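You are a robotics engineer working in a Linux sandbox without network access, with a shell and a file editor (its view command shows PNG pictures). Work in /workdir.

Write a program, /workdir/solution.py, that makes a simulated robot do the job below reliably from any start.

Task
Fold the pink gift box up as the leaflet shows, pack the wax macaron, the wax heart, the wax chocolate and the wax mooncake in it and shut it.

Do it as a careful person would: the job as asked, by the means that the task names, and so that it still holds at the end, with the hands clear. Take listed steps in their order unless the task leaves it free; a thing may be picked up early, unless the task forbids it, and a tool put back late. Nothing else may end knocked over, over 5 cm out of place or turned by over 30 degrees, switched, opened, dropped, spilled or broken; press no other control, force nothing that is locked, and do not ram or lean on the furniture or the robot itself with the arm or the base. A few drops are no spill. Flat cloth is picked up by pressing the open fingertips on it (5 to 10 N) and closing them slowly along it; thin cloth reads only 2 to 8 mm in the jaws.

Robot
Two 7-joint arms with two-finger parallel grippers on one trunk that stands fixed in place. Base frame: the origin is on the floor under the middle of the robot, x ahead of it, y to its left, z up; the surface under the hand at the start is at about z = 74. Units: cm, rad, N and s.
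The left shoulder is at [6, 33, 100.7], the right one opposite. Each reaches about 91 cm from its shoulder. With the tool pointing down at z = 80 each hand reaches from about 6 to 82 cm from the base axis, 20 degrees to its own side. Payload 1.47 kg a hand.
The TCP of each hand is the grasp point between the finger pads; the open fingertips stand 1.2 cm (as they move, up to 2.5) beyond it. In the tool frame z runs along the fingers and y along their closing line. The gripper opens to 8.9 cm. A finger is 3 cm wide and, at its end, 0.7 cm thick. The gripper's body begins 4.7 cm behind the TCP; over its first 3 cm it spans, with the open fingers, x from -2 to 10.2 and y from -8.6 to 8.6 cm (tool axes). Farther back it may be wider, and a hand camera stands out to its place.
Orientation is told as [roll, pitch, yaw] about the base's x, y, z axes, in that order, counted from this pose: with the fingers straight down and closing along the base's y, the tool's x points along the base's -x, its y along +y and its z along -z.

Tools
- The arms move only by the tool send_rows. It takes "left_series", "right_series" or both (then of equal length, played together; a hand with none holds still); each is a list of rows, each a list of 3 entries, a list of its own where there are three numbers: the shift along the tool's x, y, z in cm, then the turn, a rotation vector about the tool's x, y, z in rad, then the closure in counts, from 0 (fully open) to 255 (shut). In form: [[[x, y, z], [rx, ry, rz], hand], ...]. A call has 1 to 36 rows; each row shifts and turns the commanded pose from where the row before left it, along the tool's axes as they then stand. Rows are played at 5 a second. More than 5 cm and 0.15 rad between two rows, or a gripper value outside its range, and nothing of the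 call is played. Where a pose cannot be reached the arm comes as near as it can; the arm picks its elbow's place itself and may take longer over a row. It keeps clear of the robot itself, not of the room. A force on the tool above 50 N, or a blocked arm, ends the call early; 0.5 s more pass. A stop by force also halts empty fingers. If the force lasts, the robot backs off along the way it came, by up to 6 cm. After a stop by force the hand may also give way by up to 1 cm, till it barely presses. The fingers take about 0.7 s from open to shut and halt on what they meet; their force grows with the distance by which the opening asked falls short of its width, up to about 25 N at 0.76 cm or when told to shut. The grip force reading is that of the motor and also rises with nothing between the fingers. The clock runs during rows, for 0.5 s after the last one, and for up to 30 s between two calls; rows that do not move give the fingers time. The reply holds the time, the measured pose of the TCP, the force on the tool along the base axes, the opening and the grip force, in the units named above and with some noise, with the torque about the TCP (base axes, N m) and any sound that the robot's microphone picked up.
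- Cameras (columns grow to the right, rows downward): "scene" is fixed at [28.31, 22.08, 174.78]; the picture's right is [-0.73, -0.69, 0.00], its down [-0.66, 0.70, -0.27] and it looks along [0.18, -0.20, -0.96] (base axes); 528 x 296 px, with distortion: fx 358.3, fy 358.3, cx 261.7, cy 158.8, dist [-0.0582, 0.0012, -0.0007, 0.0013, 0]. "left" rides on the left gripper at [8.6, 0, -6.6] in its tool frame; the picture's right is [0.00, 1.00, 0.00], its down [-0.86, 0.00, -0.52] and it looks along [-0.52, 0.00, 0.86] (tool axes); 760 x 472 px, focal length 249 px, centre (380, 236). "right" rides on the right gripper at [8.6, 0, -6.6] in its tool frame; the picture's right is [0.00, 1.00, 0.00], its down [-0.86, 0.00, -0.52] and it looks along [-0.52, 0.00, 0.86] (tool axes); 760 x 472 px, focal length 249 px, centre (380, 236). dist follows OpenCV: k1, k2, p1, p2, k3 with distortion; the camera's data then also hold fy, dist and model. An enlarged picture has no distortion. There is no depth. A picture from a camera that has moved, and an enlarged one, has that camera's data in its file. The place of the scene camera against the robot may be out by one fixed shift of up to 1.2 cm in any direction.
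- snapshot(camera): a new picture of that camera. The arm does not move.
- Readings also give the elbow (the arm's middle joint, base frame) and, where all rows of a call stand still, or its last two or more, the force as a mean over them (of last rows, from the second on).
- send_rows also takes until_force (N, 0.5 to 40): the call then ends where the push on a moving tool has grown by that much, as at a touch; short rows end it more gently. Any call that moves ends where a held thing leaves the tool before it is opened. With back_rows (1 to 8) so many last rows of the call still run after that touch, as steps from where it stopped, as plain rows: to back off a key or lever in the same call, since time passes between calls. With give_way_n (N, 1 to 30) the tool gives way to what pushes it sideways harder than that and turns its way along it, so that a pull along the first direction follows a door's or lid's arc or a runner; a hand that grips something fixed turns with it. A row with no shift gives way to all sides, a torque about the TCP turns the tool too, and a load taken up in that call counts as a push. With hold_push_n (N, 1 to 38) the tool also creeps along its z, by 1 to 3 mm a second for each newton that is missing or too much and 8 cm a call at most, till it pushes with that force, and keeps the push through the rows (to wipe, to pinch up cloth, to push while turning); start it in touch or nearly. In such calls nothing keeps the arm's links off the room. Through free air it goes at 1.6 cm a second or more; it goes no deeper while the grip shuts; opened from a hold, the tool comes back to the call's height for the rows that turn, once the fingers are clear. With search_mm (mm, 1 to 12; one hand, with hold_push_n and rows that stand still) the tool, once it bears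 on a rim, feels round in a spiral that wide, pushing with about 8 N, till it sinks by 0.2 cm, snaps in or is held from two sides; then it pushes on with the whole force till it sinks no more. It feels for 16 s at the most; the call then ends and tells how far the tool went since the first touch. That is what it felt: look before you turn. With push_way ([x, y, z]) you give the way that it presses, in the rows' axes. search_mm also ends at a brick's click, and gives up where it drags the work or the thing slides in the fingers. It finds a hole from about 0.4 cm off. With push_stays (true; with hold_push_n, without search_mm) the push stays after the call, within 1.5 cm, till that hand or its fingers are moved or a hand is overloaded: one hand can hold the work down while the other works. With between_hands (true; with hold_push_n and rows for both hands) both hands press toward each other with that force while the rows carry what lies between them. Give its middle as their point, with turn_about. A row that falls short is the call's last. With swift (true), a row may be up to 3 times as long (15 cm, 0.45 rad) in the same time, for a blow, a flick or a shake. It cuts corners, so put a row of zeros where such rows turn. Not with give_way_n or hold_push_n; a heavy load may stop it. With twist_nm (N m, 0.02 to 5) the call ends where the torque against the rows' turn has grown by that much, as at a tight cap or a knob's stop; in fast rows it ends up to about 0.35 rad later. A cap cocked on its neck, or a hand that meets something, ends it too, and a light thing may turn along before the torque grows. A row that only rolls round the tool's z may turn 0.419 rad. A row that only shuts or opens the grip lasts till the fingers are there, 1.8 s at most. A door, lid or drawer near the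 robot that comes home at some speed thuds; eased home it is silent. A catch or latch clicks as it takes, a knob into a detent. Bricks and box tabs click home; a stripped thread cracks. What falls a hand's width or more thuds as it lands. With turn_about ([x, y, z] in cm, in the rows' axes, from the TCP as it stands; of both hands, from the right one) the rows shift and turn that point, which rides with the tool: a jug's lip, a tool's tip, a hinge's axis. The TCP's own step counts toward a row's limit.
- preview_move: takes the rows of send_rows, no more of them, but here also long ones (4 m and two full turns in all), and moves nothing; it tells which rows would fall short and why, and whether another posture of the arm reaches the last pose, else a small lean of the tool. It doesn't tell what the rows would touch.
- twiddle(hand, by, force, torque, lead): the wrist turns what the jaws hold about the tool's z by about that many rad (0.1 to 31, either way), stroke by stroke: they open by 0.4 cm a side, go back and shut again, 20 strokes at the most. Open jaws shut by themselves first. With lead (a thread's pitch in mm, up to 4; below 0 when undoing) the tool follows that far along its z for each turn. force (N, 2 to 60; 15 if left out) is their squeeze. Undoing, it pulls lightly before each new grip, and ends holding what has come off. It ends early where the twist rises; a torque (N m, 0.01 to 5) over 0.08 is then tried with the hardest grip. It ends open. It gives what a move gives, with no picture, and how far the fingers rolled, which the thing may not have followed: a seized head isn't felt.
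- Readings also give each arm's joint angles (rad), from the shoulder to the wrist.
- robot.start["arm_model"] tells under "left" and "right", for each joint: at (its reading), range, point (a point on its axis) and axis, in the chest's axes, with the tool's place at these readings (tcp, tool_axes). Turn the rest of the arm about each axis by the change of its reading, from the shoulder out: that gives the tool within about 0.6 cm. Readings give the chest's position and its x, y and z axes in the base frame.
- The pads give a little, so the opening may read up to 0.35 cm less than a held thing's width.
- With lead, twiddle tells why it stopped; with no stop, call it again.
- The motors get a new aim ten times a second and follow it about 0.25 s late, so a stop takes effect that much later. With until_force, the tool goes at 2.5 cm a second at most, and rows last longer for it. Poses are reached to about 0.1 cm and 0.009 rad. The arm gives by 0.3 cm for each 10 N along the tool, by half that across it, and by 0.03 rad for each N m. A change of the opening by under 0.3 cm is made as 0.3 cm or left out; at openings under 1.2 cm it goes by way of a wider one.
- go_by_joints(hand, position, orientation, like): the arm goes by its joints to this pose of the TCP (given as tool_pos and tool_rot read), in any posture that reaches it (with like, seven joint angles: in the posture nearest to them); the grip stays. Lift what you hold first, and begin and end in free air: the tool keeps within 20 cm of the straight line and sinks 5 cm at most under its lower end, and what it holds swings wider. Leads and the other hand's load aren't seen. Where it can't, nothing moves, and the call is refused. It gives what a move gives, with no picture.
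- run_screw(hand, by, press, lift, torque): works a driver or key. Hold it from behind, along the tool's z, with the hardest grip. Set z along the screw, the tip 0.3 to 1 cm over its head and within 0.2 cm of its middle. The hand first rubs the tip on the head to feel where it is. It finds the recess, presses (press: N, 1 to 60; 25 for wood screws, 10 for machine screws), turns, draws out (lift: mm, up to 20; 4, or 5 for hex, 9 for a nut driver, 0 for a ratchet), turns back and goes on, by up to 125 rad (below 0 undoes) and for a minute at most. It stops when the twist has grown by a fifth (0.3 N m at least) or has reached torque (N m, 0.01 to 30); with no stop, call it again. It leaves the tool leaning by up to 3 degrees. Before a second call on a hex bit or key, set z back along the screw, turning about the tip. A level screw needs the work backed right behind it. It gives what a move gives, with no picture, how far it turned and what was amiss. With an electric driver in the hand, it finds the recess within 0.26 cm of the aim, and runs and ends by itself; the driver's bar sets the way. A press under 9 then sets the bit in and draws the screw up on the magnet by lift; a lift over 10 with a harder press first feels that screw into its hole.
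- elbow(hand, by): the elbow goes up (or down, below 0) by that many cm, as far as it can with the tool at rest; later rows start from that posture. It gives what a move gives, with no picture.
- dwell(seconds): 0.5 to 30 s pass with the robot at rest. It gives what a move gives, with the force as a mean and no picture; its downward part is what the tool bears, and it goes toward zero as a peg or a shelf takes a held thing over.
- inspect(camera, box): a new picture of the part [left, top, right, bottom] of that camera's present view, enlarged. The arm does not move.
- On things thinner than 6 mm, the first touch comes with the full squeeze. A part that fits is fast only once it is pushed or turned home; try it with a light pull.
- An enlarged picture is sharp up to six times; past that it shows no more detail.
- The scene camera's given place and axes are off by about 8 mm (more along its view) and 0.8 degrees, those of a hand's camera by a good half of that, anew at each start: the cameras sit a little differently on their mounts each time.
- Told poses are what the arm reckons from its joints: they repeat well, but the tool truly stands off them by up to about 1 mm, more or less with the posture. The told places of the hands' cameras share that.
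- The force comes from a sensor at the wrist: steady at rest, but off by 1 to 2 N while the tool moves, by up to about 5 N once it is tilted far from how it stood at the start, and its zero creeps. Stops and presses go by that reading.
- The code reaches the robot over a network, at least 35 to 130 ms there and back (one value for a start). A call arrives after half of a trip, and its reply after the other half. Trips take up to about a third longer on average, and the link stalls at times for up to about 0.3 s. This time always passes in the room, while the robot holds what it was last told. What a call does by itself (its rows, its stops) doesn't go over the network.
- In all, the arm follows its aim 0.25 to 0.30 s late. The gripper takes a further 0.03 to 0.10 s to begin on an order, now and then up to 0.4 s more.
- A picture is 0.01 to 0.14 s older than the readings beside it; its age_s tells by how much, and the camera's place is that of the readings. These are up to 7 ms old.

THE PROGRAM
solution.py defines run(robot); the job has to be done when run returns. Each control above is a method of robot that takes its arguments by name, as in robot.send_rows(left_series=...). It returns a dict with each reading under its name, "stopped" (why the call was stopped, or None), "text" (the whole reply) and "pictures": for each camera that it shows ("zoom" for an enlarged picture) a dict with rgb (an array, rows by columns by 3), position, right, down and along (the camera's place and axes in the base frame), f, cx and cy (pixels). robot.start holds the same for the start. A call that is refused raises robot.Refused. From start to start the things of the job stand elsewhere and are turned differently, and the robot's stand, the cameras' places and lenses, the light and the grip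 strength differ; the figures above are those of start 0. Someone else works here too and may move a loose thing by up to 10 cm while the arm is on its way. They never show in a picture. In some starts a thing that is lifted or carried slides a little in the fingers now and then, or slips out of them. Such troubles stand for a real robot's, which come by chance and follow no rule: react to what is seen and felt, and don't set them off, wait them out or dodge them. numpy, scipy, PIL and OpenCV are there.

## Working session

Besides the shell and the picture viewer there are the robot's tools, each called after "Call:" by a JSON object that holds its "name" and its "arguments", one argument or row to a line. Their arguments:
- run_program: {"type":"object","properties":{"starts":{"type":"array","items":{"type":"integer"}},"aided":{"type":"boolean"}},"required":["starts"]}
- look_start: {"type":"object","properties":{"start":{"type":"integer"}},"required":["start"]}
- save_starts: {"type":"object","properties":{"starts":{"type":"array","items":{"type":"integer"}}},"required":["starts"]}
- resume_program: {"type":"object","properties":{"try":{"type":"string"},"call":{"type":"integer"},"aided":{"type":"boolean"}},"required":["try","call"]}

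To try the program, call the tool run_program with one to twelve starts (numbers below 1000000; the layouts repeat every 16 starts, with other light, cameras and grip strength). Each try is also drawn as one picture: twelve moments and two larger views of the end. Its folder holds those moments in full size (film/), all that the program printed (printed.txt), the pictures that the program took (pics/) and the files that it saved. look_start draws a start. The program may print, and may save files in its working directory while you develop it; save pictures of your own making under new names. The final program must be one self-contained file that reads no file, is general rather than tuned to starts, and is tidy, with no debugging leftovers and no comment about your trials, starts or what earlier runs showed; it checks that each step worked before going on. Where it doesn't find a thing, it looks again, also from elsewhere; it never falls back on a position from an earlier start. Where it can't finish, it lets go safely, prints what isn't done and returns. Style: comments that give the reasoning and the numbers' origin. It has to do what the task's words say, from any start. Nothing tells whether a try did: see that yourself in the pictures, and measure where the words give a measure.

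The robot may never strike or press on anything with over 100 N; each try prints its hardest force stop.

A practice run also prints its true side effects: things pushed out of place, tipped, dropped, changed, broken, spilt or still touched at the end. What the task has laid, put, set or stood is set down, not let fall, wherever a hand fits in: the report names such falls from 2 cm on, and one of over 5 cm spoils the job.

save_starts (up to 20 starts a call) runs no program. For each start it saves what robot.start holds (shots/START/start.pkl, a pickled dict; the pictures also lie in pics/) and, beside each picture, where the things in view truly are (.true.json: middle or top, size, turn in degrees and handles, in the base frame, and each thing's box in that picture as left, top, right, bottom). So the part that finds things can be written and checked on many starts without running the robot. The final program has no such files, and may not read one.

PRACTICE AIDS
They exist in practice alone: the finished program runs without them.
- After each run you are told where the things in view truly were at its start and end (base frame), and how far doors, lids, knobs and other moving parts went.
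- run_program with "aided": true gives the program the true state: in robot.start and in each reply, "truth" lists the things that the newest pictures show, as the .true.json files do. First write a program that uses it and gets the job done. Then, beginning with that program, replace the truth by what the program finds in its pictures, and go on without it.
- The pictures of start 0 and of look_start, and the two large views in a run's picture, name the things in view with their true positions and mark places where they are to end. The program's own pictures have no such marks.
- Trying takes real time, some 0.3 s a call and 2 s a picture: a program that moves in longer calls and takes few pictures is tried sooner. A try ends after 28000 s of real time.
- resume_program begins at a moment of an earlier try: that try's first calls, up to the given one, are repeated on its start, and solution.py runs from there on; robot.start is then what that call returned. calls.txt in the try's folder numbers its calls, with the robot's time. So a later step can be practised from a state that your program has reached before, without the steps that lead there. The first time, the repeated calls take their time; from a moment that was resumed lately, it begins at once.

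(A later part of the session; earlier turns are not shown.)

```bash
cd /workdir; wc -l src/*.py; cat src/a_head.py; cat src/g_fold.py
```

```text
   74 src/a_head.py
   80 src/b_picture.py
  269 src/c_box.py
  140 src/d_table.py
  253 src/e_arm.py
  396 src/f_bench.py
  229 src/g_fold.py
  194 src/h_lid.py
  149 src/i_job.py
 1784 total
"""Fold the pink gift box as its leaflet shows, pack the four wax sweets and shut it.

Lengths are in cm, forces in N and angles in degrees. The box frame has its origin on the
table under the middle of the box's base; +u runs along the front wall toward the robot,
+v toward the lid (the robot's right) and +z up.
"""
import re
from collections import namedtuple
from contextlib import suppress
from itertools import product

import cv2
import numpy as np
from scipy.ndimage import distance_transform_edt, map_coordinates
from scipy.spatial.transform import Rotation

TABLE = 74.0  # height of the table top, as the task gives it
X, Y, Z = np.eye(3)


class Trouble(Exception):
    """Something did not go as it should."""


def vec(*values):
    return np.array(values, float)


def norm(vector):
    return float(np.linalg.norm(vector))


def unit(vector):
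    return np.asarray(vector, float) / norm(vector)


def sin(angle):
    return np.sin(np.radians(angle))


def cos(angle):
    return np.cos(np.radians(angle))


def heading(vector):
    return float(np.degrees(np.arctan2(vector[1], vector[0])))


def wrap(angle):
    return (angle + 180) % 360 - 180


def turn(axis, angle):
    """Matrix of a turn about a unit axis."""
    cross = np.array([[0, -axis[2], axis[1]], [axis[2], 0, -axis[0]], [-axis[1], axis[0], 0]])
    return np.eye(3) + sin(angle) * cross + (1 - cos(angle)) * cross @ cross


def level(angle):
    """The level unit vector with that heading."""
    return vec(cos(angle), sin(angle), 0)


def aim(fingers, camera):
    """Tool axes with z along `fingers` and x, the camera's side, toward `camera`."""
    z = unit(fingers)
    x = unit(camera - z * (z @ camera))
    return np.column_stack([x, np.cross(z, x), z])


def leaning(lean_u, lean_v, camera):
    """Tool axes pointing down, with the wrist leant over toward +u and +v by these angles."""
    return aim(vec(-sin(lean_u) / cos(lean_u), -sin(lean_v) / cos(lean_v), -1), camera)



# ---------------------------------------------------------------------------- folding

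# A crease springs back to about 0.6 of the angle at which it has been held for 15 s (to 0.5
# without the wait), so every panel is folded well past where it is to stand.
SETTING_TIME = 15
ENDS = {"far": -1, "near": 1}


class Arc:
    """Points about a crease of the base, in the upright plane through the middle of its panel."""

    def __init__(self, crease, out, length):
        self.crease, self.out, self.length = crease, out, length

    def __call__(self, more, angle, rise=0.0):
        """That much farther from the crease than the panel's edge is, and that much higher."""
        return self.crease + (self.length + more) * self.radial(angle) + rise * Z

    def radial(self, angle):
        return self.out * cos(angle) + Z * sin(angle)


def hold_base(bench, hand):
    """Press the base on the table with the hand leant far away, to leave the other its room."""
    point, lean = (vec(0, -1, 1.1), -33) if hand.side > 0 else (vec(0, 2.5, 1.1), 36)
    axes = leaning(0, lean, -hand.side * Y)
    hand.travel(point + vec(0, -4 * hand.side, 11), axes)
    bench.refine([hand])
    hand.press(point, axes, 20)


def drag_up(bench, hand, arc, camera, push, stride, roll):
    """Carry a flat panel's cut edge up on the pad by friction. Returns the angle reached.

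    No finger gets under 0.3 cm of card, but a pad that presses on the cut edge, toward the
    crease, takes it along. The push is kept up by feel along the arc. With `roll`, one corner
    of the pad takes the edge, and the hand then rolls so that the other comes down behind it.
    """
    holder, out = bench.holder, arc.out
    upright = turn(Z, roll / 4) @ leaning(*5 * out[:2], camera)
    hand.to(arc(0.6, 0, 2.5), upright, 4.4)
    hand.tare()
    hand.to(arc(0.6, 0, -0.15), step=0.5)
    hand.to(arc(-0.5, 0, -0.15), step=0.25)
    gripping, reached = False, 0
    for _ in range(40):
        tip = hand.tip - arc.crease
        angle = heading((tip @ out, tip[2]))
        radial, force = arc.radial(angle), hand.force
        if (gripping and reached > 3 and force @ radial < 1.5) or tip @ radial < arc.length - 1.5:
            break  # the edge has slid off the pad
        reached = angle
        if angle > 40:
            break
        lack = push * (1 if angle < 25 else 0.9) - force @ radial
        inward = np.clip(lack / 13, -0.2, 0.4)
        if gripping and lack < 2.5:
            step, inward = stride, inward + stride ** 2 / arc.length
        else:  # first take the fingertip's weight off the table
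            step = 0 if gripping else 0.05 * np.clip(force[2] - 2, -2, 4)
            gripping |= lack < 1.2 and force[2] < 4.5
        rolled = turn(out, roll * np.clip(angle / 12, 0, 1)) @ upright
        corner = 1.4 * (hand.pose[1][:, 0] @ bench.box.axes - rolled[:, 0])  # it is to stay put
        goal = hand.goal + arc.radial(angle + 90) * step - radial * inward + corner
        # The table's friction bears 4 N of the push, and the holding hand the rest.
        borne = -out * max(0, min(push, force @ out + 3) - 4)
        bench.move({hand: [hand.at(goal, rolled)], holder: [holder.trimmed(borne)]}, step=0.7)
    away = [arc(0.1, 0.9 * reached, 0.1), arc(0.8, 0.7 * reached, 0.3), arc(0.8, 0, 1.5)]
    bench.move({hand: list(map(hand.at, away)), holder: [holder.trimmed()]}, step=0.7)
    return reached


def lift_edge(bench, hand, arc, camera, push, stride, roll=0):
    """Raise a panel that lies flat, and end with the pad's face behind its edge."""
    hand.pad = out = arc.out
    # An edge that slips off early stays a little raised, which gives the next pass a better hold.
    if not any(drag_up(bench, hand, arc, camera, push, stride, roll) > 36 for _ in range(4)):
        raise Trouble("the edge does not come up")
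    hand.to(arc(0.7, 0, 1), leaning(*12 * out[:2], camera))
    hand.to(arc(0.4, 0, 0.2), step=0.7)
    touched, stride = False, min(arc.length / 4, 2.2)
    for _ in range(30):
        tip, felt = hand.tip - arc.crease, hand.force @ out
        if tip[2] > 0.55 * arc.length - 1.1 or (felt < 0.7 if touched else tip @ out < 0.7 * arc.length):
            break
        touched |= felt > 2
        inward = np.clip((0.65 * push - felt) / 15 + 0.12 * stride * touched, 0, 0.5 * stride)
        hand.by(0.28 * stride * touched * Z - inward * out)


def fold_sides(bench):
    """Leaflet step 2: both sides up."""
    box, hand = bench.box, bench.right
    hold_base(bench, bench.left)
    for end, sign in ENDS.items():
        if box[end + " side"] > 66:
            continue
        hand.pad = np.zeros(3)
        hand.along([vec(0, 12, 12), vec(12 * sign, 3, 10)])
        bench.refine([hand])
        arc = Arc(vec(7.65 * sign, 1, 0), sign * X, 3.95)
        if box[end + " side"] < 35:
            lift_edge(bench, hand, arc, Y, 10, 0.4)
            hand.along([arc(0, 75, -0.8), arc(0, 90, -0.8), arc(0, 60, -0.8), arc(0.3, 35, -0.3),
                        arc(0.3, 20, 3)], step=0.8)
        # An open finger curls under a push on its back, so the rest is done with shut ones,
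        # whose middle is 0.55 cm from their back.
        arc.crease = arc.crease + 0.55 * arc.out
        hand.pad = np.zeros(3)
        hand.to(arc(0.3, 20, 3), leaning(0, 0, Y), 0.0)
        # The ears meet the flat walls at 135 degrees; the side follows the finger to about 143.
        hand.along([arc(0.2, 20)] + [arc(0, angle, -0.7) for angle in range(36, 91, 6)]
                   + [arc(-0.7, angle, 0.15 - 0.15 * cos(angle)) for angle in (100, 112, 123, 135)])
        hand.along([arc(-0.7, angle, 0.28) for angle in (142, 149, 156)], step=0.25)
        bench.wait(SETTING_TIME)
        hand.along([arc(-0.75, angle, 0.2) for angle in (140, 125, 110, 95, 85)]
                   + [arc(-0.35, 75, -0.3), arc(0.65, 60, -0.3), arc(0.65, 60, 4)])
        box[end + " side"], box[end + " back ear"], box[end + " front ear"] = 85, -10, -10


def fold_ears(bench):
    """Leaflet step 3: all four ears in, each swept round by the hand on its own side."""
    box = bench.box
    for hand, wall in ((bench.right, "back"), (bench.left, "front")):
        way = -hand.side
        due = [end for end in ENDS if box[f"{end} {wall} ear"] < 60]
        if not due:
            continue
        hand.travel(vec(0, 13 * way, 12), leaning(0, 0, way * Y))
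        hold_base(bench, bench.other(hand))
        for end in due:
            sign = ENDS[end]

            def behind(angle, gap=0.0, height=0.65):
                """Where the shut fingers touch the ear's back, 3.6 cm from its crease."""
                along = vec(-sign * sin(angle), way * cos(angle), 0)
                back = vec(sign * cos(angle), way * sin(angle), 0)
                bulk = max(abs(back) @ [0.55, 1.55, 0], abs(back) @ [1.25, 0.75, 0])  # pad or rib
                return vec(7.65 * sign, 5.6 * way, height) + 3.6 * along + (bulk + HALF + gap) * back

            hand.to(behind(0, 2.1, 7))
            bench.refine([hand])
            hand.along([behind(0, 2.1, 7), behind(0, 2.1)]
                       + [behind(angle) for angle in (*range(0, 91, 10), 100, 114, 128, 142, 156)])
            # Below 80 degrees, an ear would sit on the rising wall and block it.
            bench.wait(SETTING_TIME / 3)
            hand.along([behind(angle) for angle in np.linspace(156, 60, 8)]
                       + [behind(60, 0.5), behind(60, 0.5, 7), vec(0, 13 * way, 12)])
            box[f"{end} {wall} ear"] = 84
        bench.other(hand).rise(12)


def on_inner_wall(angle, reach):
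    """A point on the back of the inner wall, turned that far over the upright front wall."""
    top = min(angle, 90)
    crease = vec(0, -5.9 + 0.7 * sin(top), 4.05 + 0.7 * cos(top))
    return crease + reach * vec(0, sin(angle), cos(angle)) + HALF * vec(0, -cos(angle), sin(angle))


def raise_front(bench):
    """Leaflet step 4: the front wall up."""
    hand, arc = bench.left, Arc(-5.9 * Y, -Y, 8.3)
    hand.travel(vec(0, -14, 10), leaning(0, 0, -X))
    hold_base(bench, bench.right)
    bench.refine([hand])
    # Its three panels curl as they rise, which would tilt the edge off the pad's tip.
    lift_edge(bench, hand, arc, -X, 6.5, 1.2, roll=-15)
    hand.along([arc(0, angle, -1) + 0.25 * min(1, 3 - angle / 30) * Y for angle in range(38, 91, 4)])
    # The same pad starts the two upper creases, which the jaws alone could not.
    hand.to(hand.goal, width=2.8)
    hand.along([on_inner_wall(angle, 2.9) for angle in (10, 20, 30, 40, 50, 60, 45, 30, 15)]
               + [vec(0, -8, 7.3), vec(0, -13.5, 10.3)])
    bench.box["front wall"], bench.box["wall top"] = 47, 17


def roll_front(bench):
    """Leaflet step 5: the front wall rolled over the ears until its tabs click."""
    box, hand = bench.box, bench.left
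    hand.travel(vec(0, -12, 12), leaning(0, 0, -Y))
    hold_base(bench, bench.right)
    # Sides that lean out lift the ears' corners into the wall top's way, so set them upright.
    for sign in ENDS.values():
        hand.along([vec(11 * sign, -2, 10), vec(10.5 * sign, -2, 3)])
        hand.to(vec(8.45 * sign, -2, 3), step=0.5)
        hand.along([vec(10.5 * sign, -2, 3), vec(10.5 * sign, -2, 10)], step=1.5)
    box["far side"] = box["near side"] = 85
    hand.to(vec(0, -14, 11), leaning(0, 0, -X))
    bench.refine([hand])
    # The inner finger brings the wall up again. Then the outer one keeps it upright, while
    # the inner one rolls the rest over it.
    arc = Arc(-5.9 * Y, -Y, 7.0)
    hand.pad = Y
    hand.to(arc(2.5, 40, 2), leaning(0, -48, -X), 2.5)
    hand.along([arc(2, 33), arc(0, 40), arc(0, 55), arc(0, 70)])
    hand.to(vec(0, -6, 6.8), width=5.0, step=1)
    for angle in (30, 45, 60, 75, 90, 105, 120, 130, 140):
        point = on_inner_wall(angle, 3)
        jaws = point - vec(0, -6.1, min(2.2, point[2]))
        lean, width = (48, 5.0) if angle <= 60 else (heading(jaws[1:]), norm(jaws))
        hand.to(point, leaning(0, -lean, -X), width)
    # Pushed on its face, the inner wall would jam with its tabs on the base. Pushed on its
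    # lower edge, just over the base, it lifts the wall top and carries them to their slots.
    for v, z in [(-2.85, 1.4), (-2.85, 1.0)] + [(v, 0.45) for v in np.linspace(-2.85, -5.6, 7)]:
        hand.to(vec(0, v, z), leaning(0, 0, -X), v + 6.1)
    hand.pad = np.zeros(3)
    shut = hand.read("width")
    for width in (1.25, 1.6, 2.4):
        hand.to(vec(0, -5.5, 0.45), width=width)
    if not 0.6 < shut < 1.3 or hand.read("finger_force") > 2.5:
        hand.to(vec(0, -6, 1), width=OPEN)
        raise Trouble("the tabs did not reach their slots")
    hand.by(5.5 * Z)
    box["front wall"] = box["wall top"] = box["inner wall"] = 90
    for end in ENDS:
        box[end + " side"] = box[end + " front ear"] = 89
    press_ridge(bench)


def press_ridge(bench):
    """Press the wall top level, which clicks the tabs home. Level, it is 4.2 cm high."""
    hand, holder = bench.left, bench.holder
    hand.press(vec(0, -5.55, 4.2), leaning(0, 0, -X), 30)
    bench.holder = holder
    height = hand.tip[2]
    hand.by(2 * Z, step=0.4)
    if not 3.8 < height < 4.35:
        raise Trouble("the tabs did not go home")
```

```bash
cd /workdir; cat src/c_box.py
```

```text
# ---------------------------------------------------------------------------- the box

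def mirrored(half):
    return half + [(-u, v) for u, v in reversed(half)]


def blank_panels():
    """name: (parent, point on its crease, way from the crease into the panel, outline).

    All in the flat blank's u and v, measured in enlarged pictures of it.
    """
    panels = {
        "base": (None, None, None, mirrored([(7.65, -5.9), (7.65, 5.9)])),
        "front wall": ("base", (0, -5.9), (0, -1), mirrored([(7.8, -5.9), (7.8, -9.8)])),
        "wall top": ("front wall", (0, -9.8), (0, -1), mirrored([(7.4, -9.8), (7.4, -10.5)])),
        "inner wall": ("wall top", (0, -10.5), (0, -1), mirrored(
            [(7.4, -10.5), (7.15, -14.2), (5.9, -14.2), (5.8, -14.5), (2.7, -14.5), (2.6, -14.2)])),
        "back wall": ("base", (0, 5.9), (0, 1), mirrored([(7.7, 5.9), (7.7, 9.8)])),
        "lid": ("back wall", (0, 9.8), (0, 1), mirrored([(7.25, 9.8), (7.25, 20.65)])),
        "flap": ("lid", (0, 20.65), (0, 1), mirrored([(6.8, 20.65), (5.6, 23.8)])),
    }
    wing = [(7.25, 10.4), (7.9, 10.55), (8.5, 11.0), (9.15, 11.75), (9.75, 12.65), (10.37, 13.95),
            (10.37, 18.85), (7.25, 20.05)]
    for name, s in (("near", 1), ("far", -1)):
        side = [(7.65, -5.6), (11.6, -5.6), (11.6, 5.6), (7.65, 5.6)]
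        panels[name + " side"] = ("base", (s * 7.65, 0), (s, 0), [(s * u, v) for u, v in side])
        panels[name + " wing"] = ("lid", (s * 7.25, 0), (s, 0), [(s * u, v) for u, v in wing])
        for end, e, tip in (("back", 1, 10.3), ("front", -1, 10.6)):
            ear = [(7.97, 5.6), (11.42, 5.6), (11.42, tip - 2.05), (10.45, tip), (7.97, tip)]
            panels[f"{name} {end} ear"] = (
                name + " side", (0, e * 5.6), (0, e), [(s * u, e * v) for u, v in ear])
    return panels


PANELS = blank_panels()
NAMES = list(PANELS)
HALF = 0.15  # half the card's thickness; the creases lie in its middle


class Blank:
    """The flat blank as a raster of panel numbers, with points along its panels' edges."""

    CELL, CORNER = 0.05, vec(-13, -16)

    def __init__(self):
        self.raster = np.full((820, 520), -1, np.int16)
        for number, panel in enumerate(PANELS.values()):
            outline = np.round((np.array(panel[3]) - self.CORNER) / self.CELL).astype(np.int32)
            cv2.fillPoly(self.raster, [outline], number)
        rows = []
        for number, panel in enumerate(PANELS.values()):
            outline = np.array(panel[3], float)
            sense = np.sign(cv2.contourArea(np.float32(outline), oriented=True))
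            for a, b in zip(outline, np.roll(outline, -1, 0)):
                count = int(norm(b - a) / 0.45)
                outward = sense * unit([b[1] - a[1], a[0] - b[0]])
                rows += [[number, *(a + (b - a) * (i + 0.5) / count), *outward] for i in range(count)]
        rows = np.array(rows)
        self.panel, self.point, self.outward = rows[:, 0].astype(int), rows[:, 1:3], rows[:, 3:]
        corners = [(n, *corner) for n, panel in enumerate(PANELS.values()) for corner in panel[3]]
        self.corner_panel, self.corner = np.int32(corners)[:, 0], np.array(corners)[:, 1:]
        self.cut = self.panel_at(self.point + 0.1 * self.outward) < 0
        grid = np.mgrid[-11:11.1:1.8, -13.6:24:1.8].reshape(2, -1).T
        self.inside = grid[self.panel_at(grid) >= 0]

    def panel_at(self, points):
        cells = np.round(np.clip((points - self.CORNER) / self.CELL, 0, [519, 819])).astype(int)
        return self.raster[cells[..., 1], cells[..., 0]]


BLANK = Blank()


class Box:
    """The box as it is believed to stand: place, yaw and the angle of every crease."""

    def __init__(self, x, y, yaw):
        self.state = dict.fromkeys(NAMES[1:], 0.0) | {"x": x, "y": y, "yaw": yaw}

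    def __getitem__(self, key):
        return self.state[key]

    def __setitem__(self, key, value):
        self.state[key] = float(value)

    @property
    def origin(self):
        return vec(self["x"], self["y"], TABLE)

    @property
    def axes(self):
        return turn(Z, self["yaw"])

    def to_world(self, points):
        return self.origin + np.asarray(points, float) @ self.axes.T

    def from_world(self, points):
        return (points - self.origin) @ self.axes

    def toward(self, goal, share):
        """The x, y and yaw of a place that share of the way to the goal."""
        x, y, _ = self.origin + share * (goal.origin - self.origin)
        return {"x": x, "y": y, "yaw": self["yaw"] + share * wrap(goal["yaw"] - self["yaw"])}

    def placings(self):
        """Per panel the turn and shift that take flat (u, v, off its middle) to the world."""
        placed = {"base": (self.axes, self.origin + HALF * Z)}
        for name in NAMES[1:]:
            parent, point, way, _ = PANELS[name]
            axes, shift = placed[parent]
            folded = axes @ turn(vec(way[1], -way[0], 0), self[name])
            placed[name] = folded, shift + (axes - folded) @ vec(*point, 0)
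        return tuple(map(np.array, zip(*placed.values())))

    def points(self, panel, flat, off=0.0):
        axes, shifts = self.placings()
        local = np.column_stack([flat, np.broadcast_to(off, len(flat))])
        return np.einsum("nij,nj->ni", axes[panel], local) + shifts[panel]

    def blocked(self, picture, pixels, depth=np.inf, but=-1):
        """Which of the pixels show a panel, other than `but`, nearer than that depth."""
        rays, place = picture.rays(pixels), picture.place
        hit = np.zeros(len(pixels), bool)
        for number, (axes, shift) in enumerate(zip(*self.placings())):
            start, way = (place - shift) @ axes, rays @ axes
            slope = np.where(abs(way[:, 2]) < 1e-6, 1e-6, way[:, 2])
            enter, leave = np.sort((vec(-HALF, HALF)[:, None] - start[2]) / slope, 0)
            # A ray that runs along inside the card is tried where it passes the panel's middle.
            middle = BLANK.corner[BLANK.corner_panel == number].mean(0)
            passing = np.clip(way[:, :2] @ (middle - start[:2]) / (way ** 2).sum(1), enter, leave)
            for far in (enter, passing, leave):
                on = BLANK.panel_at(start[:2] + far[:, None] * way[:, :2]) == number
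                hit |= on & (far > 0) & (far < depth) & (but != number)
        return hit

    def edges(self, picture, reach, panels=None):
        """Look for the panels' edges in a picture, within `reach` cm of where they should be.

        An edge can be seen where the pink ends: against the background, or at the card's
        black and white cut face. Returns those edge points and what was found for each.
        """
        keep = np.isin(BLANK.panel, range(len(NAMES)) if panels is None else panels)
        panel, flat, outward = BLANK.panel[keep], BLANK.point[keep], BLANK.outward[keep]
        normals = self.placings()[0][panel][:, :, 2]
        middle = self.points(panel, flat)
        face = HALF * np.sign(((picture.place - middle) * normals).sum(1))
        pixel = picture.project(self.points(panel, flat, face))
        along = picture.project(self.points(panel, flat + 0.1 * outward[:, ::-1] * [1, -1], face))
        across = (along - pixel)[:, ::-1] * [1, -1]
        across /= np.linalg.norm(across, axis=1, keepdims=True) + 1e-9
        inner = picture.project(self.points(panel, flat - 0.6 * outward, face))
        room = ((pixel - inner) * across).sum(1)
        across *= np.sign(room)[:, None]
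        cut_width = ((picture.project(self.points(panel, flat, -face)) - pixel) * across).sum(1)
        depth = (middle - picture.place) @ picture.axes[:, 2]
        on_cut = BLANK.cut[keep] & (cut_width > 2.5)
        on_outline = ~self.blocked(picture, pixel + 3 * across)
        seen = (on_cut | on_outline) & (abs(room) > 2) & (depth > 3) & picture.shows(pixel, 8)
        seen &= ~self.blocked(picture, pixel - 1.5 * across, depth - 0.4, panel)
        seen &= picture.read(picture.finger, pixel - 3 * across) < 0.3
        panel, flat, face, pixel, across, depth = (
            a[seen] for a in (panel, flat, face, pixel, across, depth))

        scale = picture.focal / depth  # pixels to the cm
        steps = np.maximum(reach * scale, 1.5)[:, None] * np.linspace(-1, 1, 25)

        def line(layer, offsets):
            return picture.read(layer, pixel[:, None] + offsets[..., None] * across[:, None])

        def fall(offsets):
            return line(picture.flush, offsets - 1) - line(picture.flush, offsets + 1)

        ends = (line(picture.pink, steps - 2.5) > 0.6) & (line(picture.pink, steps + 2) < 0.55)
        strength = np.where(ends, fall(steps), 0) * np.linspace(1, 0.6, 13)[abs(np.arange(-12, 13))]
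        best = strength.argmax(1)
        near = steps[np.arange(len(best)), best, None] + np.linspace(-1.5, 1.5, 7)
        weight = np.maximum(fall(near), 0) ** 2 + 1e-9
        offset = (near * weight).sum(1) / weight.sum(1)
        return {"panel": panel, "flat": flat, "face": face, "across": across, "scale": scale,
                "target": pixel + offset[:, None] * across, "offset": offset,
                "found": (strength.max(1) > 0.03) & (abs(offset) < steps[:, -1] + 0.5)}

    def support(self, pictures):
        """The share of the edge points that should be visible and are found."""
        found = np.concatenate([self.edges(p, 0.25)["found"] for p in pictures])
        return found.sum() / (len(found) + 4)

    def overlap(self, picture):
        """By how many pixels the pink outweighs the rest within the model's silhouette."""
        pixels = picture.project(self.points(BLANK.corner_panel, BLANK.corner))
        pixels = np.int32(np.round(np.clip(pixels, -3000, 3000)))
        mask = np.zeros(picture.pink.shape, np.uint8)
        for number in range(len(NAMES)):
            cv2.fillPoly(mask, [pixels[BLANK.corner_panel == number]], 1)
        mask = mask > 0
        return (2 * picture.pink[mask] - 1) @ (1 - picture.finger[mask])

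    def fit(self, pictures, creases=(), cameras=(), reach=1.0):
        """Move the model onto the edges in the pictures by robust Gauss-Newton steps.

        Place and yaw are free, and so are the creases and camera mounts named. Other creases
        may give a little, unless they are still flat.
        """
        # Each unknown comes with the size of change that is to be expected of it.
        unknowns = [(self.state, "x", 1), (self.state, "y", 1), (self.state, "yaw", 3)]
        unknowns += [(self.state, name, 10 if name in creases else 1.5)
                     for name in NAMES[1:] if name in creases or self[name]]
        unknowns += [(camera.mount, i, 0.3) for camera in cameras for i in range(6)]
        spread = vec(*(size for _, _, size in unknowns))
        first = vec(*(store[key] for store, key, _ in unknowns))
        for reach in np.geomspace(reach, 0.25, 6):
            matches = [(p, self.edges(p, reach)) for p in pictures]

            def misses():
                return np.concatenate([
                    ((p.project(self.points(m["panel"], m["flat"], m["face"])) - m["target"])
                     * m["across"]).sum(1)[m["found"]] for p, m in matches])

            miss, slopes = misses(), []
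            for store, key, size in unknowns:
                store[key] += 0.01 * size
                slopes.append((misses() - miss) / 0.01)
                store[key] -= 0.01 * size
            slopes = np.array(slopes).T
            moved = (vec(*(store[key] for store, key, _ in unknowns)) - first) / spread
            step = np.zeros(len(unknowns))
            for slack in (12 * reach, 6 * reach, 4 * reach):  # pixels
                weighted = slopes.T / (1 + ((miss + slopes @ step) / slack) ** 2) ** 2
                step = -np.linalg.solve(weighted @ slopes + 4 * np.eye(len(step)),
                                        weighted @ miss + 4 * moved)
            for (store, key, size), change in zip(unknowns, step):
                store[key] += change * size
        return self.support(pictures)

    def scan(self, pictures, creases, options):
        """Give the creases that row of angles which suits silhouettes and edges best.

        Where the pictures do not tell, the row nearest to the believed angles wins.
        """
        panels = [i for i, name in enumerate(NAMES) if {name, PANELS[name][0]} & set(creases)]
        believed = vec(*(self[name] for name in creases))

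        def score(angles):
            self.state.update(zip(creases, angles))
            found = np.concatenate([self.edges(p, 0.3, panels)["found"] for p in pictures])
            return (found.sum() - 0.6 * len(found) + sum(map(self.overlap, pictures)) / 50
                    - 0.15 * min(norm(angles - believed), 30))

        self.state.update(zip(creases, max(options, key=score)))

    def search(self, pictures, span, swing):
        """Coarse search for place and yaw: pink on the panels and none just around them."""
        inside = self.points(BLANK.panel_at(BLANK.inside), BLANK.inside)
        ring = self.points(BLANK.panel, BLANK.point + 1.2 * BLANK.outward)[BLANK.cut][::3]
        shifts = np.mgrid[-span:span + 0.1, -span:span + 0.1, 0:1].reshape(3, -1, 1).transpose(1, 2, 0)
        yaws = self["yaw"] + np.arange(-swing, swing + 0.1, 4)
        score = np.zeros((len(yaws), len(shifts)))
        for picture in pictures:
            outside = ring[~self.blocked(picture, picture.project(ring))]
            for points, sign in ((inside, 1), (outside, -0.5)):
                local = self.from_world(points)
                for i, yaw in enumerate(yaws):
                    pixels = picture.project(self.origin + local @ turn(Z, yaw).T + shifts)
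                    score[i] += sign * picture.read(picture.pink, pixels).sum(1)
        i, j = np.unravel_index(score.argmax(), score.shape)
        self["x"], self["y"] = (self.origin + shifts[j, 0])[:2]
        self["yaw"] = yaws[i]
```

```bash
cd /workdir; cat src/f_bench.py
```

```text
# ---------------------------------------------------------------------------- looking, carrying

# Views of the whole table: TCP x, y, z, the camera's heading and the lean, for the left hand.
# The first of a pair shows the near edge and the blank, the second the table's two ends.
SURVEYS = (((46, 19, 98, 180, 10), (54, 24, 100, -90, 0)),
           ((44, 30, 104, 140, 0), (60, 17, 102, -50, 0)))
LEANS = (0, 12, -12, 24, -24, 34, -34)  # a leaning hand reaches farther


def gripper_outline(width):
    """The gripper's lowest corners and, last, the wrist: from the fingertips, in tool axes."""
    half, tcp = width / 2, -beyond(width)
    knuckle = 5.1 + 0.39 * width
    rings = [((-1.55, 0, 1.55), (half + 0.3,), 0), ((-0.75, 0.75), (half + 1.25,), -1),
             ((-1.5, 1.5), (half + 2.5,), tcp - 2.5), ((-1.5, 1.5), (knuckle,), tcp - 4),
             ((-2, 3.7), (0, 2.5, 5.1), tcp - 4.7), ((7, 9, 10.8), (0, 2.2), tcp - 6),
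             ((-5.7,), (0, 1.5), tcp - 7.5), ((-5, 5), (3.5,), -WRIST), ((0,), (6,), -WRIST)]
    corners = [(x, s * y, z) for xs, ys, z in rings for x in xs for y in ys for s in (-1, 1)]
    return np.array(corners + [(0, 0, -WRIST)])


class Grasp:
    """A way to take a sweet and to carry it: the camera's heading at both ends, and a lean."""

    def __init__(self, sweet, pick, put, lean):
        self.pick, self.put = pick, put
        # The lean is about the closing line, so both pads come equally low: to 0.35 cm.
        self.leant = aim(vec(sin(lean), 0, -cos(lean)), X)
        self.low = 0.35 + 1.55 * abs(sin(lean))
        self.aim_at(sweet)

    def aim_at(self, sweet):
        if sweet.name == "chocolate":  # square to its sides
            self.pick += (sweet.yaw - self.pick + 45) % 90 - 45
        self.place = sweet.middle(self.pick)
        self.width = sweet.width(self.pick + 90)
        self.opening = self.width + 1.8

    def pose(self, place, lift, share, width):
        """With the sweet's foot that high over a place, and that share of the turn made."""
        axes = turn(Z, self.pick + share * (self.put - self.pick)) @ self.leant
        return vec(*place, TABLE + self.low + lift) - axes[:, 2] * beyond(self.width), axes, width


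class Bench(Rig):
    """What is known of the table and the sweets, and the means to move things about on it."""

    def __init__(self, robot):
        super().__init__(robot)
        self.table, self.sweets = None, {}

    def overview(self, views):
        """Pictures from both hands, in mirrored poses (x, y, z, camera's heading, lean)."""
        pictures = []
        for x, y, z, camera, lean in views:
            for hand in self.hands:
                way = level(hand.side * camera)
                hand.rise(20)
                hand.swing((vec(x, hand.side * y, z), aim(way * sin(lean) - Z * cos(lean), way), 0.0))
            pictures += [self.picture(hand) for hand in self.hands]
        return pictures

    def survey(self):
        """Find the blank and the sweets, and map the table; look again for what is missing."""
        pictures, cameras = [], [hand.camera for hand in self.hands]
        for views in SURVEYS:
            pictures += self.overview(views)
            self.box = Box(55, 0, 180)
            self.box.search(pictures, 20, 48)
            self.box.fit(pictures, reach=1.5)
            self.box.fit(pictures, cameras=cameras)
            support = self.box.fit(pictures, cameras=cameras, reach=0.4)
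            self.note_sweets(pictures)
            if support > 0.6 and len(self.sweets) == len(SIZES):
                self.table = Table(pictures, self.box, self.sweets.values())
                return
        missing = [name for name in SIZES if name not in self.sweets] or ["blank"]
        raise Trouble("not found: " + ", ".join(missing))

    def note_sweets(self, pictures):
        """Keep up with the sweets that these pictures show, and tell which they are."""
        seen = {name: sweet for name in SIZES if (sweet := find_sweet(name, pictures))}
        for sweet in seen.values():
            u, v, _ = self.box.from_world(vec(*sweet.centre, TABLE))
            sweet.packed = abs(u) < 4.6 and -2.9 < v < 4.0  # within the wings and the flap
        self.sweets.update(seen)
        return seen

    def seek(self, name):
        for views in SURVEYS:
            if name in self.note_sweets(self.overview(views)):
                return
        raise Trouble(f"the {name} is nowhere to be seen")

    def look(self, hands, scans=()):
        """Fit the box to new pictures; each scan names creases and the angles to try for them."""
        pictures, box = [self.picture(hand) for hand in hands], self.box
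        believed, scanned = dict(box.state), [name for creases, _ in scans for name in creases]
        best, most = None, 0.4  # a wrong fit finds a third of its edges at most
        for case in ("in place", "nudged", "moved"):
            box.state.update(believed)
            if case == "moved":
                box.search(pictures, 12, 24)
            if case != "in place":
                box.fit(pictures, reach=1.5)
            for creases, options in scans:
                box.scan(pictures, creases, options)
            support = box.fit(pictures, scanned, reach=0.8)
            if support > most:
                best, most = dict(box.state), support + 0.05
            if support > 0.8:
                break
        box.state.update(best or believed)
        if not best:
            raise Trouble("the box is not to be made out")
        self.note_sweets(pictures)
        return pictures

    def refine(self, hands):
        """Look in the middle of a step, which cannot go on if the box has been moved."""
        origin, yaw = self.box.origin, self.box["yaw"]
        pictures = self.look(hands)
        if norm(self.box.origin - origin) > 2 or abs(wrap(self.box["yaw"] - yaw)) > 10:
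            raise Trouble("the box has been moved")
        return pictures

    def stand_by(self, scans=()):
        """Hold both hands over the box, and look at it with both."""
        points = {self.left: vec(0, -8, 12), self.right: vec(0, 12, 12)}
        views = {hand: (point, hand.reaching(point)) for hand, point in points.items()}
        if self.box["back wall"] > 15 and self.box["lid"] < 75:
            # The lid stands up, and each camera sees the face of the wing across from it.
            views = {self.left: (vec(0, -4, 16), leaning(0, -25, X)),
                     self.right: (vec(0, 17, 22), leaning(0, 0, -X))}
        for hand in sorted(self.hands, key=lambda h: -h.side * h.goal[1]):  # the inner one first
            hand.rise(views[hand][0][2] - 2)
            hand.travel(*views[hand])
        return self.look(self.hands, scans)

    def step_aside(self, hand):
        place = vec(42, 30 * hand.side, TABLE + 26)
        if norm(hand.pose[0] - place) > 1:
            hand.rise(20)
            hand.swing((place, aim(-Z, X), 0.0))

    def other(self, hand):
        return self.left if hand is self.right else self.right

    def calibrate(self):
        """Find how the cameras sit, from close views of the flat blank in two headings each."""
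        pictures = self.refine(self.hands)
        self.left.travel(vec(2, -8, 15), leaning(0, 0, -Y))
        self.right.travel(vec(2, 14, 15), leaning(0, 0, Y))
        pictures += self.refine(self.hands)
        for reach in (0.6, 0.3):
            self.box.fit(pictures, cameras=[hand.camera for hand in self.hands], reach=reach)

    # ------------------------------------------------------------------------ sliding the box

    def slide(self, goal):
        """Push the box along the table with both hands, far apart so that they can turn it.

        The fingertips grip the card only a little better than the table does, so it makes
        about three quarters of their way. With more than 7 N on them it would judder.
        """
        points = {self.left: vec(0, -12 if self.box["front wall"] < 10 else 1, 0),
                  self.right: vec(0, 19, 0)}
        axes = {hand: hand.reaching(point) for hand, point in points.items()}
        self.move({hand: [hand.at(points[hand] + 12 * Z, axes[hand]),
                          hand.at(points[hand] + 3 * Z, axes[hand])] for hand in self.hands})
        for hand in self.hands:
            hand.tare()
            if not hand.to(points[hand] - 0.5 * Z, step=0.4, until_force=3) or hand.tip[2] > 1.5:
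                raise Trouble("the fingers did not meet the card")
            points[hand] = hand.goal - 7 / STIFFNESS * Z
        way = max(norm(goal.to_world(p) - self.box.to_world(p)) for p in points.values())
        shares = np.r_[0, np.linspace(0, 1.3 + 0.2 / way, int(1.5 * way) + 3)]
        self.move(self.riding(goal, shares, points, axes))
        gave = {hand: (hand.goal - hand.tip) * [1, 1, 0] for hand in self.hands}
        self.move({hand: [hand.at(points[hand] + gave[hand])] for hand in self.hands})
        self.move({hand: [hand.at(points[hand] + 10 * Z)] for hand in self.hands})
        self.box.state.update(self.box.toward(goal, 1))

    def riding(self, goal, shares, points, axes):
        """Paths on which hands keep to their points of the box while it goes toward the goal."""
        paths = {hand: [] for hand in points}
        for place in [self.box.toward(goal, share) for share in shares]:
            self.box.state.update(place)
            for hand, path in paths.items():
                path.append(hand.at(points[hand], axes[hand]))
        return paths

    def pinch_front(self, height):
        """Hold the tray by its double front wall, which is 1 cm thick, down to that height."""
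        self.left.travel(vec(0, -5.5, 12), leaning(0, 0, -X), 3.0)
        self.refine([self.left])
        self.left.along([vec(0, -5.5, 6), vec(0, -5.5, height)])
        if not 0.6 < self.left.grip(0.0) < 1.4:
            raise Trouble("the front wall is not in the jaws")

    def pull(self, goal):
        """Move the finished tray by its front wall, gripped above the tops of any sweets in it."""
        hand = self.left
        self.step_aside(self.right)
        self.pinch_front(2.7)
        self.move(self.riding(goal, np.linspace(0, 1, 9), {hand: hand.goal},
                              {hand: leaning(0, 0, -X)}), step=1.0)
        hand.grip(3.0)

    def swept(self, goal, outline):
        """Cells that the outline passes over as the box slides to the goal."""
        places = [Box(**self.box.toward(goal, share)) for share in np.linspace(0, 1, 9)]
        return np.any([self.table.covered(place.to_world(outline)) for place in places], 0)

    def settle(self, goal, barred):
        """Take every loose sweet out of the barred cells and the box's way, then move the box."""
        tray = self.box["front wall"] > 82
        # Only the lifting of the near side needs an exact distance from the table's edge.
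        slack = vec(0.7, 1.2, 4) * (1 if self.box["near side"] < 35 else 1.8)
        for _ in range(12):
            off = vec(*(self.box.origin - goal.origin)[:2], wrap(self.box["yaw"] - goal["yaw"]))
            placed = all(abs(off) < slack)
            card = self.box.from_world(self.box.points(BLANK.panel, BLANK.point + BLANK.outward))
            keep_clear = barred if placed else barred | self.swept(goal, card)
            in_way = [sweet for sweet in self.sweets.values() if not (tray and sweet.packed)
                      and self.table.read(keep_clear, sweet.outline).any()]
            if in_way:
                self.carry(in_way[0].name, barred=keep_clear)
            elif placed:
                return
            else:
                (self.pull if tray else self.slide)(goal)
            self.stand_by()
        raise Trouble("the box could not be brought to a clear place")

    # ------------------------------------------------------------------------ carrying sweets

    def surroundings(self, sweet):
        return self.table.heights(self.box, [s for s in self.sweets.values() if s.name != sweet.name])

    def free_spot(self, hand, sweet, barred):
        """The nearest place outside the barred cells with room for the fingers all round."""
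        table, heights = self.table, self.surroundings(sweet)

        def lack(taken, wanted):
            return np.maximum(wanted - distance_transform_edt(~taken) * table.CELL, 0)

        cost = np.linalg.norm(table.points - sweet.centre, axis=2)
        cost += 100 * (lack(barred, 3.3) + lack(~table.on_top, 3) + lack(heights > 0.1, 3.3))
        cost += 4 * lack(heights > 1, 5.6) + 2 * lack(heights > 6, 9)
        cost += 10 * np.maximum(np.linalg.norm(table.points - hand.shoulder[:2], axis=2) - REACH, 0)
        cost += 5 * np.maximum(abs(table.points[..., 1]) - 38, 0)  # the room's wall is near there
        return table.points[np.unravel_index(cost.argmin(), cost.shape)]

    def route(self, hand, start, end, heights):
        """Places and lifts for a low carry, with 1.2 cm to spare for a sweet that sags."""
        beneath = cv2.dilate(heights, disc(4.0))
        across = unit((end - start)[::-1] * [1, -1] + 1e-6)
        shares = np.linspace(0, 1, max(3, int(norm(end - start) / 1.5)))[:, None]
        routes = []
        for bulge in (0, -4, 4, -8, 8, -12, 12):
            places = start + shares * (end - start) + bulge * np.sin(np.pi * shares) * across
            lifts = np.pad(self.table.read(beneath, places), 1, "edge")
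            lifts = np.max([lifts[:-2], lifts[1:-1], lifts[2:]], 0) + 1.2
            cost = 0.1 * abs(bulge) + lifts.mean() + 5 * max(lifts.max() - 5.7, 0)
            cost += 20 * (1 - self.table.read(self.table.on_top, places - [1.5, 0]).mean())
            cost += 3 * max(max(map(hand.stretch, places)) - REACH, 0)
            routes.append((cost, places, lifts))
        return min(routes, key=lambda route: route[0])[1:]

    def plan_grasp(self, hand, sweet, spot, put):
        """The grasp with the most room for the gripper from start to end."""
        table, heights = self.table, self.surroundings(sweet)
        places, lifts = self.route(hand, sweet.centre, spot, heights)
        heights[table.points[..., 1] < min(-47, sweet.centre[1] - 8.5)] = 40  # the room's wall
        layers = [(cv2.dilate(heights, disc(0.4)), 10), (cv2.dilate(heights, disc(1.3)), 0.3)]
        tips = np.column_stack([np.vstack([sweet.centre, places, spot]), np.r_[0, lifts, 0.3]])
        shares = np.r_[0, np.linspace(0, 1, len(places)), 1]
        weights = np.r_[1, np.full(len(places), 2 / len(places)), 1]
        # The last joint turns the camera by 160 degrees at most from straight outward.
        outward, oblong = hand.outward(sweet.centre), sweet.name == "chocolate"
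        twists = wrap(sweet.yaw - outward + np.arange(0, 360, 90)) if oblong else np.arange(-160, 161, 10)
        puts = hand.outward(spot) + np.arange(-150, 151, 15) if put is None else [put]
        options = []
        for pick, put, lean in product(outward + twists[abs(twists) < 161], puts, LEANS):
            if len(puts) > 1 and abs(put - pick) > 100:
                continue
            grasp = Grasp(sweet, pick, put, lean)
            turns = np.exp(1j * np.radians(pick + shares * (put - pick)))[:, None]
            jaws = [gripper_outline(width) for width in (grasp.opening, grasp.width)]
            corners = np.array([jaws[0]] + [jaws[1]] * (len(tips) - 1)) @ grasp.leant.T
            flat = tips[:, :1] + 1j * tips[:, 1:2] + turns * (corners @ [1, 1j, 0])
            over = tips[:, 2:] + grasp.low + corners[..., 2]
            cost = sum(price * weights @ np.clip(table.read(layer, np.dstack([flat.real, flat.imag]))
                                                 - over, 0, 2).sum(1) for layer, price in layers)
            stretch = abs(flat[:, -1] - complex(*hand.shoulder[:2]))
            inward = abs(flat[:, 0] - complex(*hand.shoulder[:2])) - stretch
            cost += 8 * max(stretch.max() - REACH, 0) + 0.08 * abs(lean) + 0.008 * abs(put - pick)
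            # Near the shoulder, a wrist that leans toward it would come straight and lock.
            cost += 3 * max((inward - 1.6 - 0.25 * np.maximum(stretch - 35, 0)).max(), 0)
            cost += 0.004 * abs(pick - outward) + 0.004 * abs(put - hand.outward(spot))
            if oblong:  # it only fits the box, and the fingers with it, along the front wall
                cost += 60 * abs(sin(sweet.yaw + put - pick - self.box["yaw"]))
            else:  # the narrowest way across is the one that does not twist out of the jaws
                cost += 2 * grasp.width
            options.append((cost, grasp))
        return min(options, key=lambda option: option[0])[1]

    def pick_up(self, hand, name, spot, put):
        """Grip a sweet, looking at it twice on the way down. Returns the grasp if that worked."""
        sweet = self.sweets[name]
        grasp = self.plan_grasp(hand, sweet, spot, put)
        hand.pad = np.zeros(3)
        hand.rise(12)
        hand.swing(grasp.pose(grasp.place, 12, 0, grasp.opening))
        for lift in (5, 0):
            if name not in self.note_sweets([self.picture(hand)]):
                self.seek(name)
                return None
            if norm(self.sweets[name].centre - sweet.centre) > 1.5:
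                return None  # it has been moved, so the plan no longer holds
            grasp.aim_at(self.sweets[name])
            on_card = 0.3 * (0 < self.table.read(self.surroundings(sweet), grasp.place) < 1)
            hand.go(grasp.pose(grasp.place, max(lift, 2.6), 0, grasp.opening))
        if hand.go(grasp.pose(grasp.place, on_card, 0, grasp.opening), step=0.6, until_force=5):
            if hand.tip[2] > grasp.low + 0.6:
                return None  # a finger came down on something
        if abs(hand.grip(0.0) - grasp.width) > 1.1:
            hand.grip(grasp.opening)
            return None
        return grasp

    def bring(self, hand, name, grasp, spot, slot=None):
        """Carry the gripped sweet and lower it by touch. Tells whether its place was free."""
        places, lifts = self.route(hand, grasp.place, spot, self.surroundings(self.sweets[name]))
        shares = np.linspace(0, 1, len(places))
        hand.go(*[grasp.pose(*stop, 0.0) for stop in zip(places, lifts, shares)], step=1.6)
        if slot is not None:
            self.look([hand])
            if norm(self.box.to_world(slot)[:2] - spot) > 0.9:
                return False
        if hand.read("width") < 2:
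            raise Trouble(f"the {name} has slipped out")
        hand.go(grasp.pose(spot, -0.3, 1, 0.0), step=0.4, until_force=3)
        return hand.tip[2] < grasp.low + 1.6

    def put_down(self, hand, name, grasp, spot, slot):
        """Set the gripped sweet down; where it came from, if its place is taken or has moved."""
        self.carrier, width, free = hand, hand.read("width"), True
        try:
            free = self.bring(hand, name, grasp, spot, slot)
            if not free:
                grasp.pick, grasp.put, grasp.place, spot = grasp.put, grasp.pick, spot, grasp.place
                self.bring(hand, name, grasp, spot)
        except Trouble:
            if hand.read("width") > 2:  # still held, so the stop was not a slip
                self.lower_load()
        self.carrier = None
        hand.grip(width + 0.8)
        if not free:
            raise Trouble(f"the {name}'s place is not as it was")

    def lower_load(self):
        """Bring a held sweet straight down until it bears on something."""
        self.carrier.by(-Z * self.carrier.goal[2], step=0.4, until_force=3)

    def carry(self, name, barred=None, slot=None):
        """Take a sweet out of the barred cells, or lay it in a slot of the box."""
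        for _ in range(7):
            sweet = self.sweets[name]
            if slot is None:
                hand = min(self.hands, key=lambda hand: hand.stretch(sweet.centre))
                spot, put = self.free_spot(hand, sweet, barred), None
            else:  # from the front, the camera away from the lid and the jaws along the wall
                hand, spot = self.left, self.box.to_world(slot)[:2]
                put = wrap(self.box["yaw"] - 90)
            self.step_aside(self.other(hand))
            grasp = self.pick_up(hand, name, spot, put)
            if not grasp:
                hand.rise(9)
                continue
            self.put_down(hand, name, grasp, spot, slot)
            hand.rise(9)
            if slot is None:
                pictures, within = [self.picture(hand)], 2.5
            else:
                hand.to(vec(slot[0] / 2, 3, 13), leaning(0, 0, -Y), 0.0)  # no wall hides it here
                pictures, within = self.refine([hand]), 1.2
                spot = self.box.to_world(slot)[:2]
            if name not in self.note_sweets(pictures):
                self.seek(name)
            if norm(self.sweets[name].centre - spot) < within:
                return
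        raise Trouble(f"the {name} could not be carried to its place")
```

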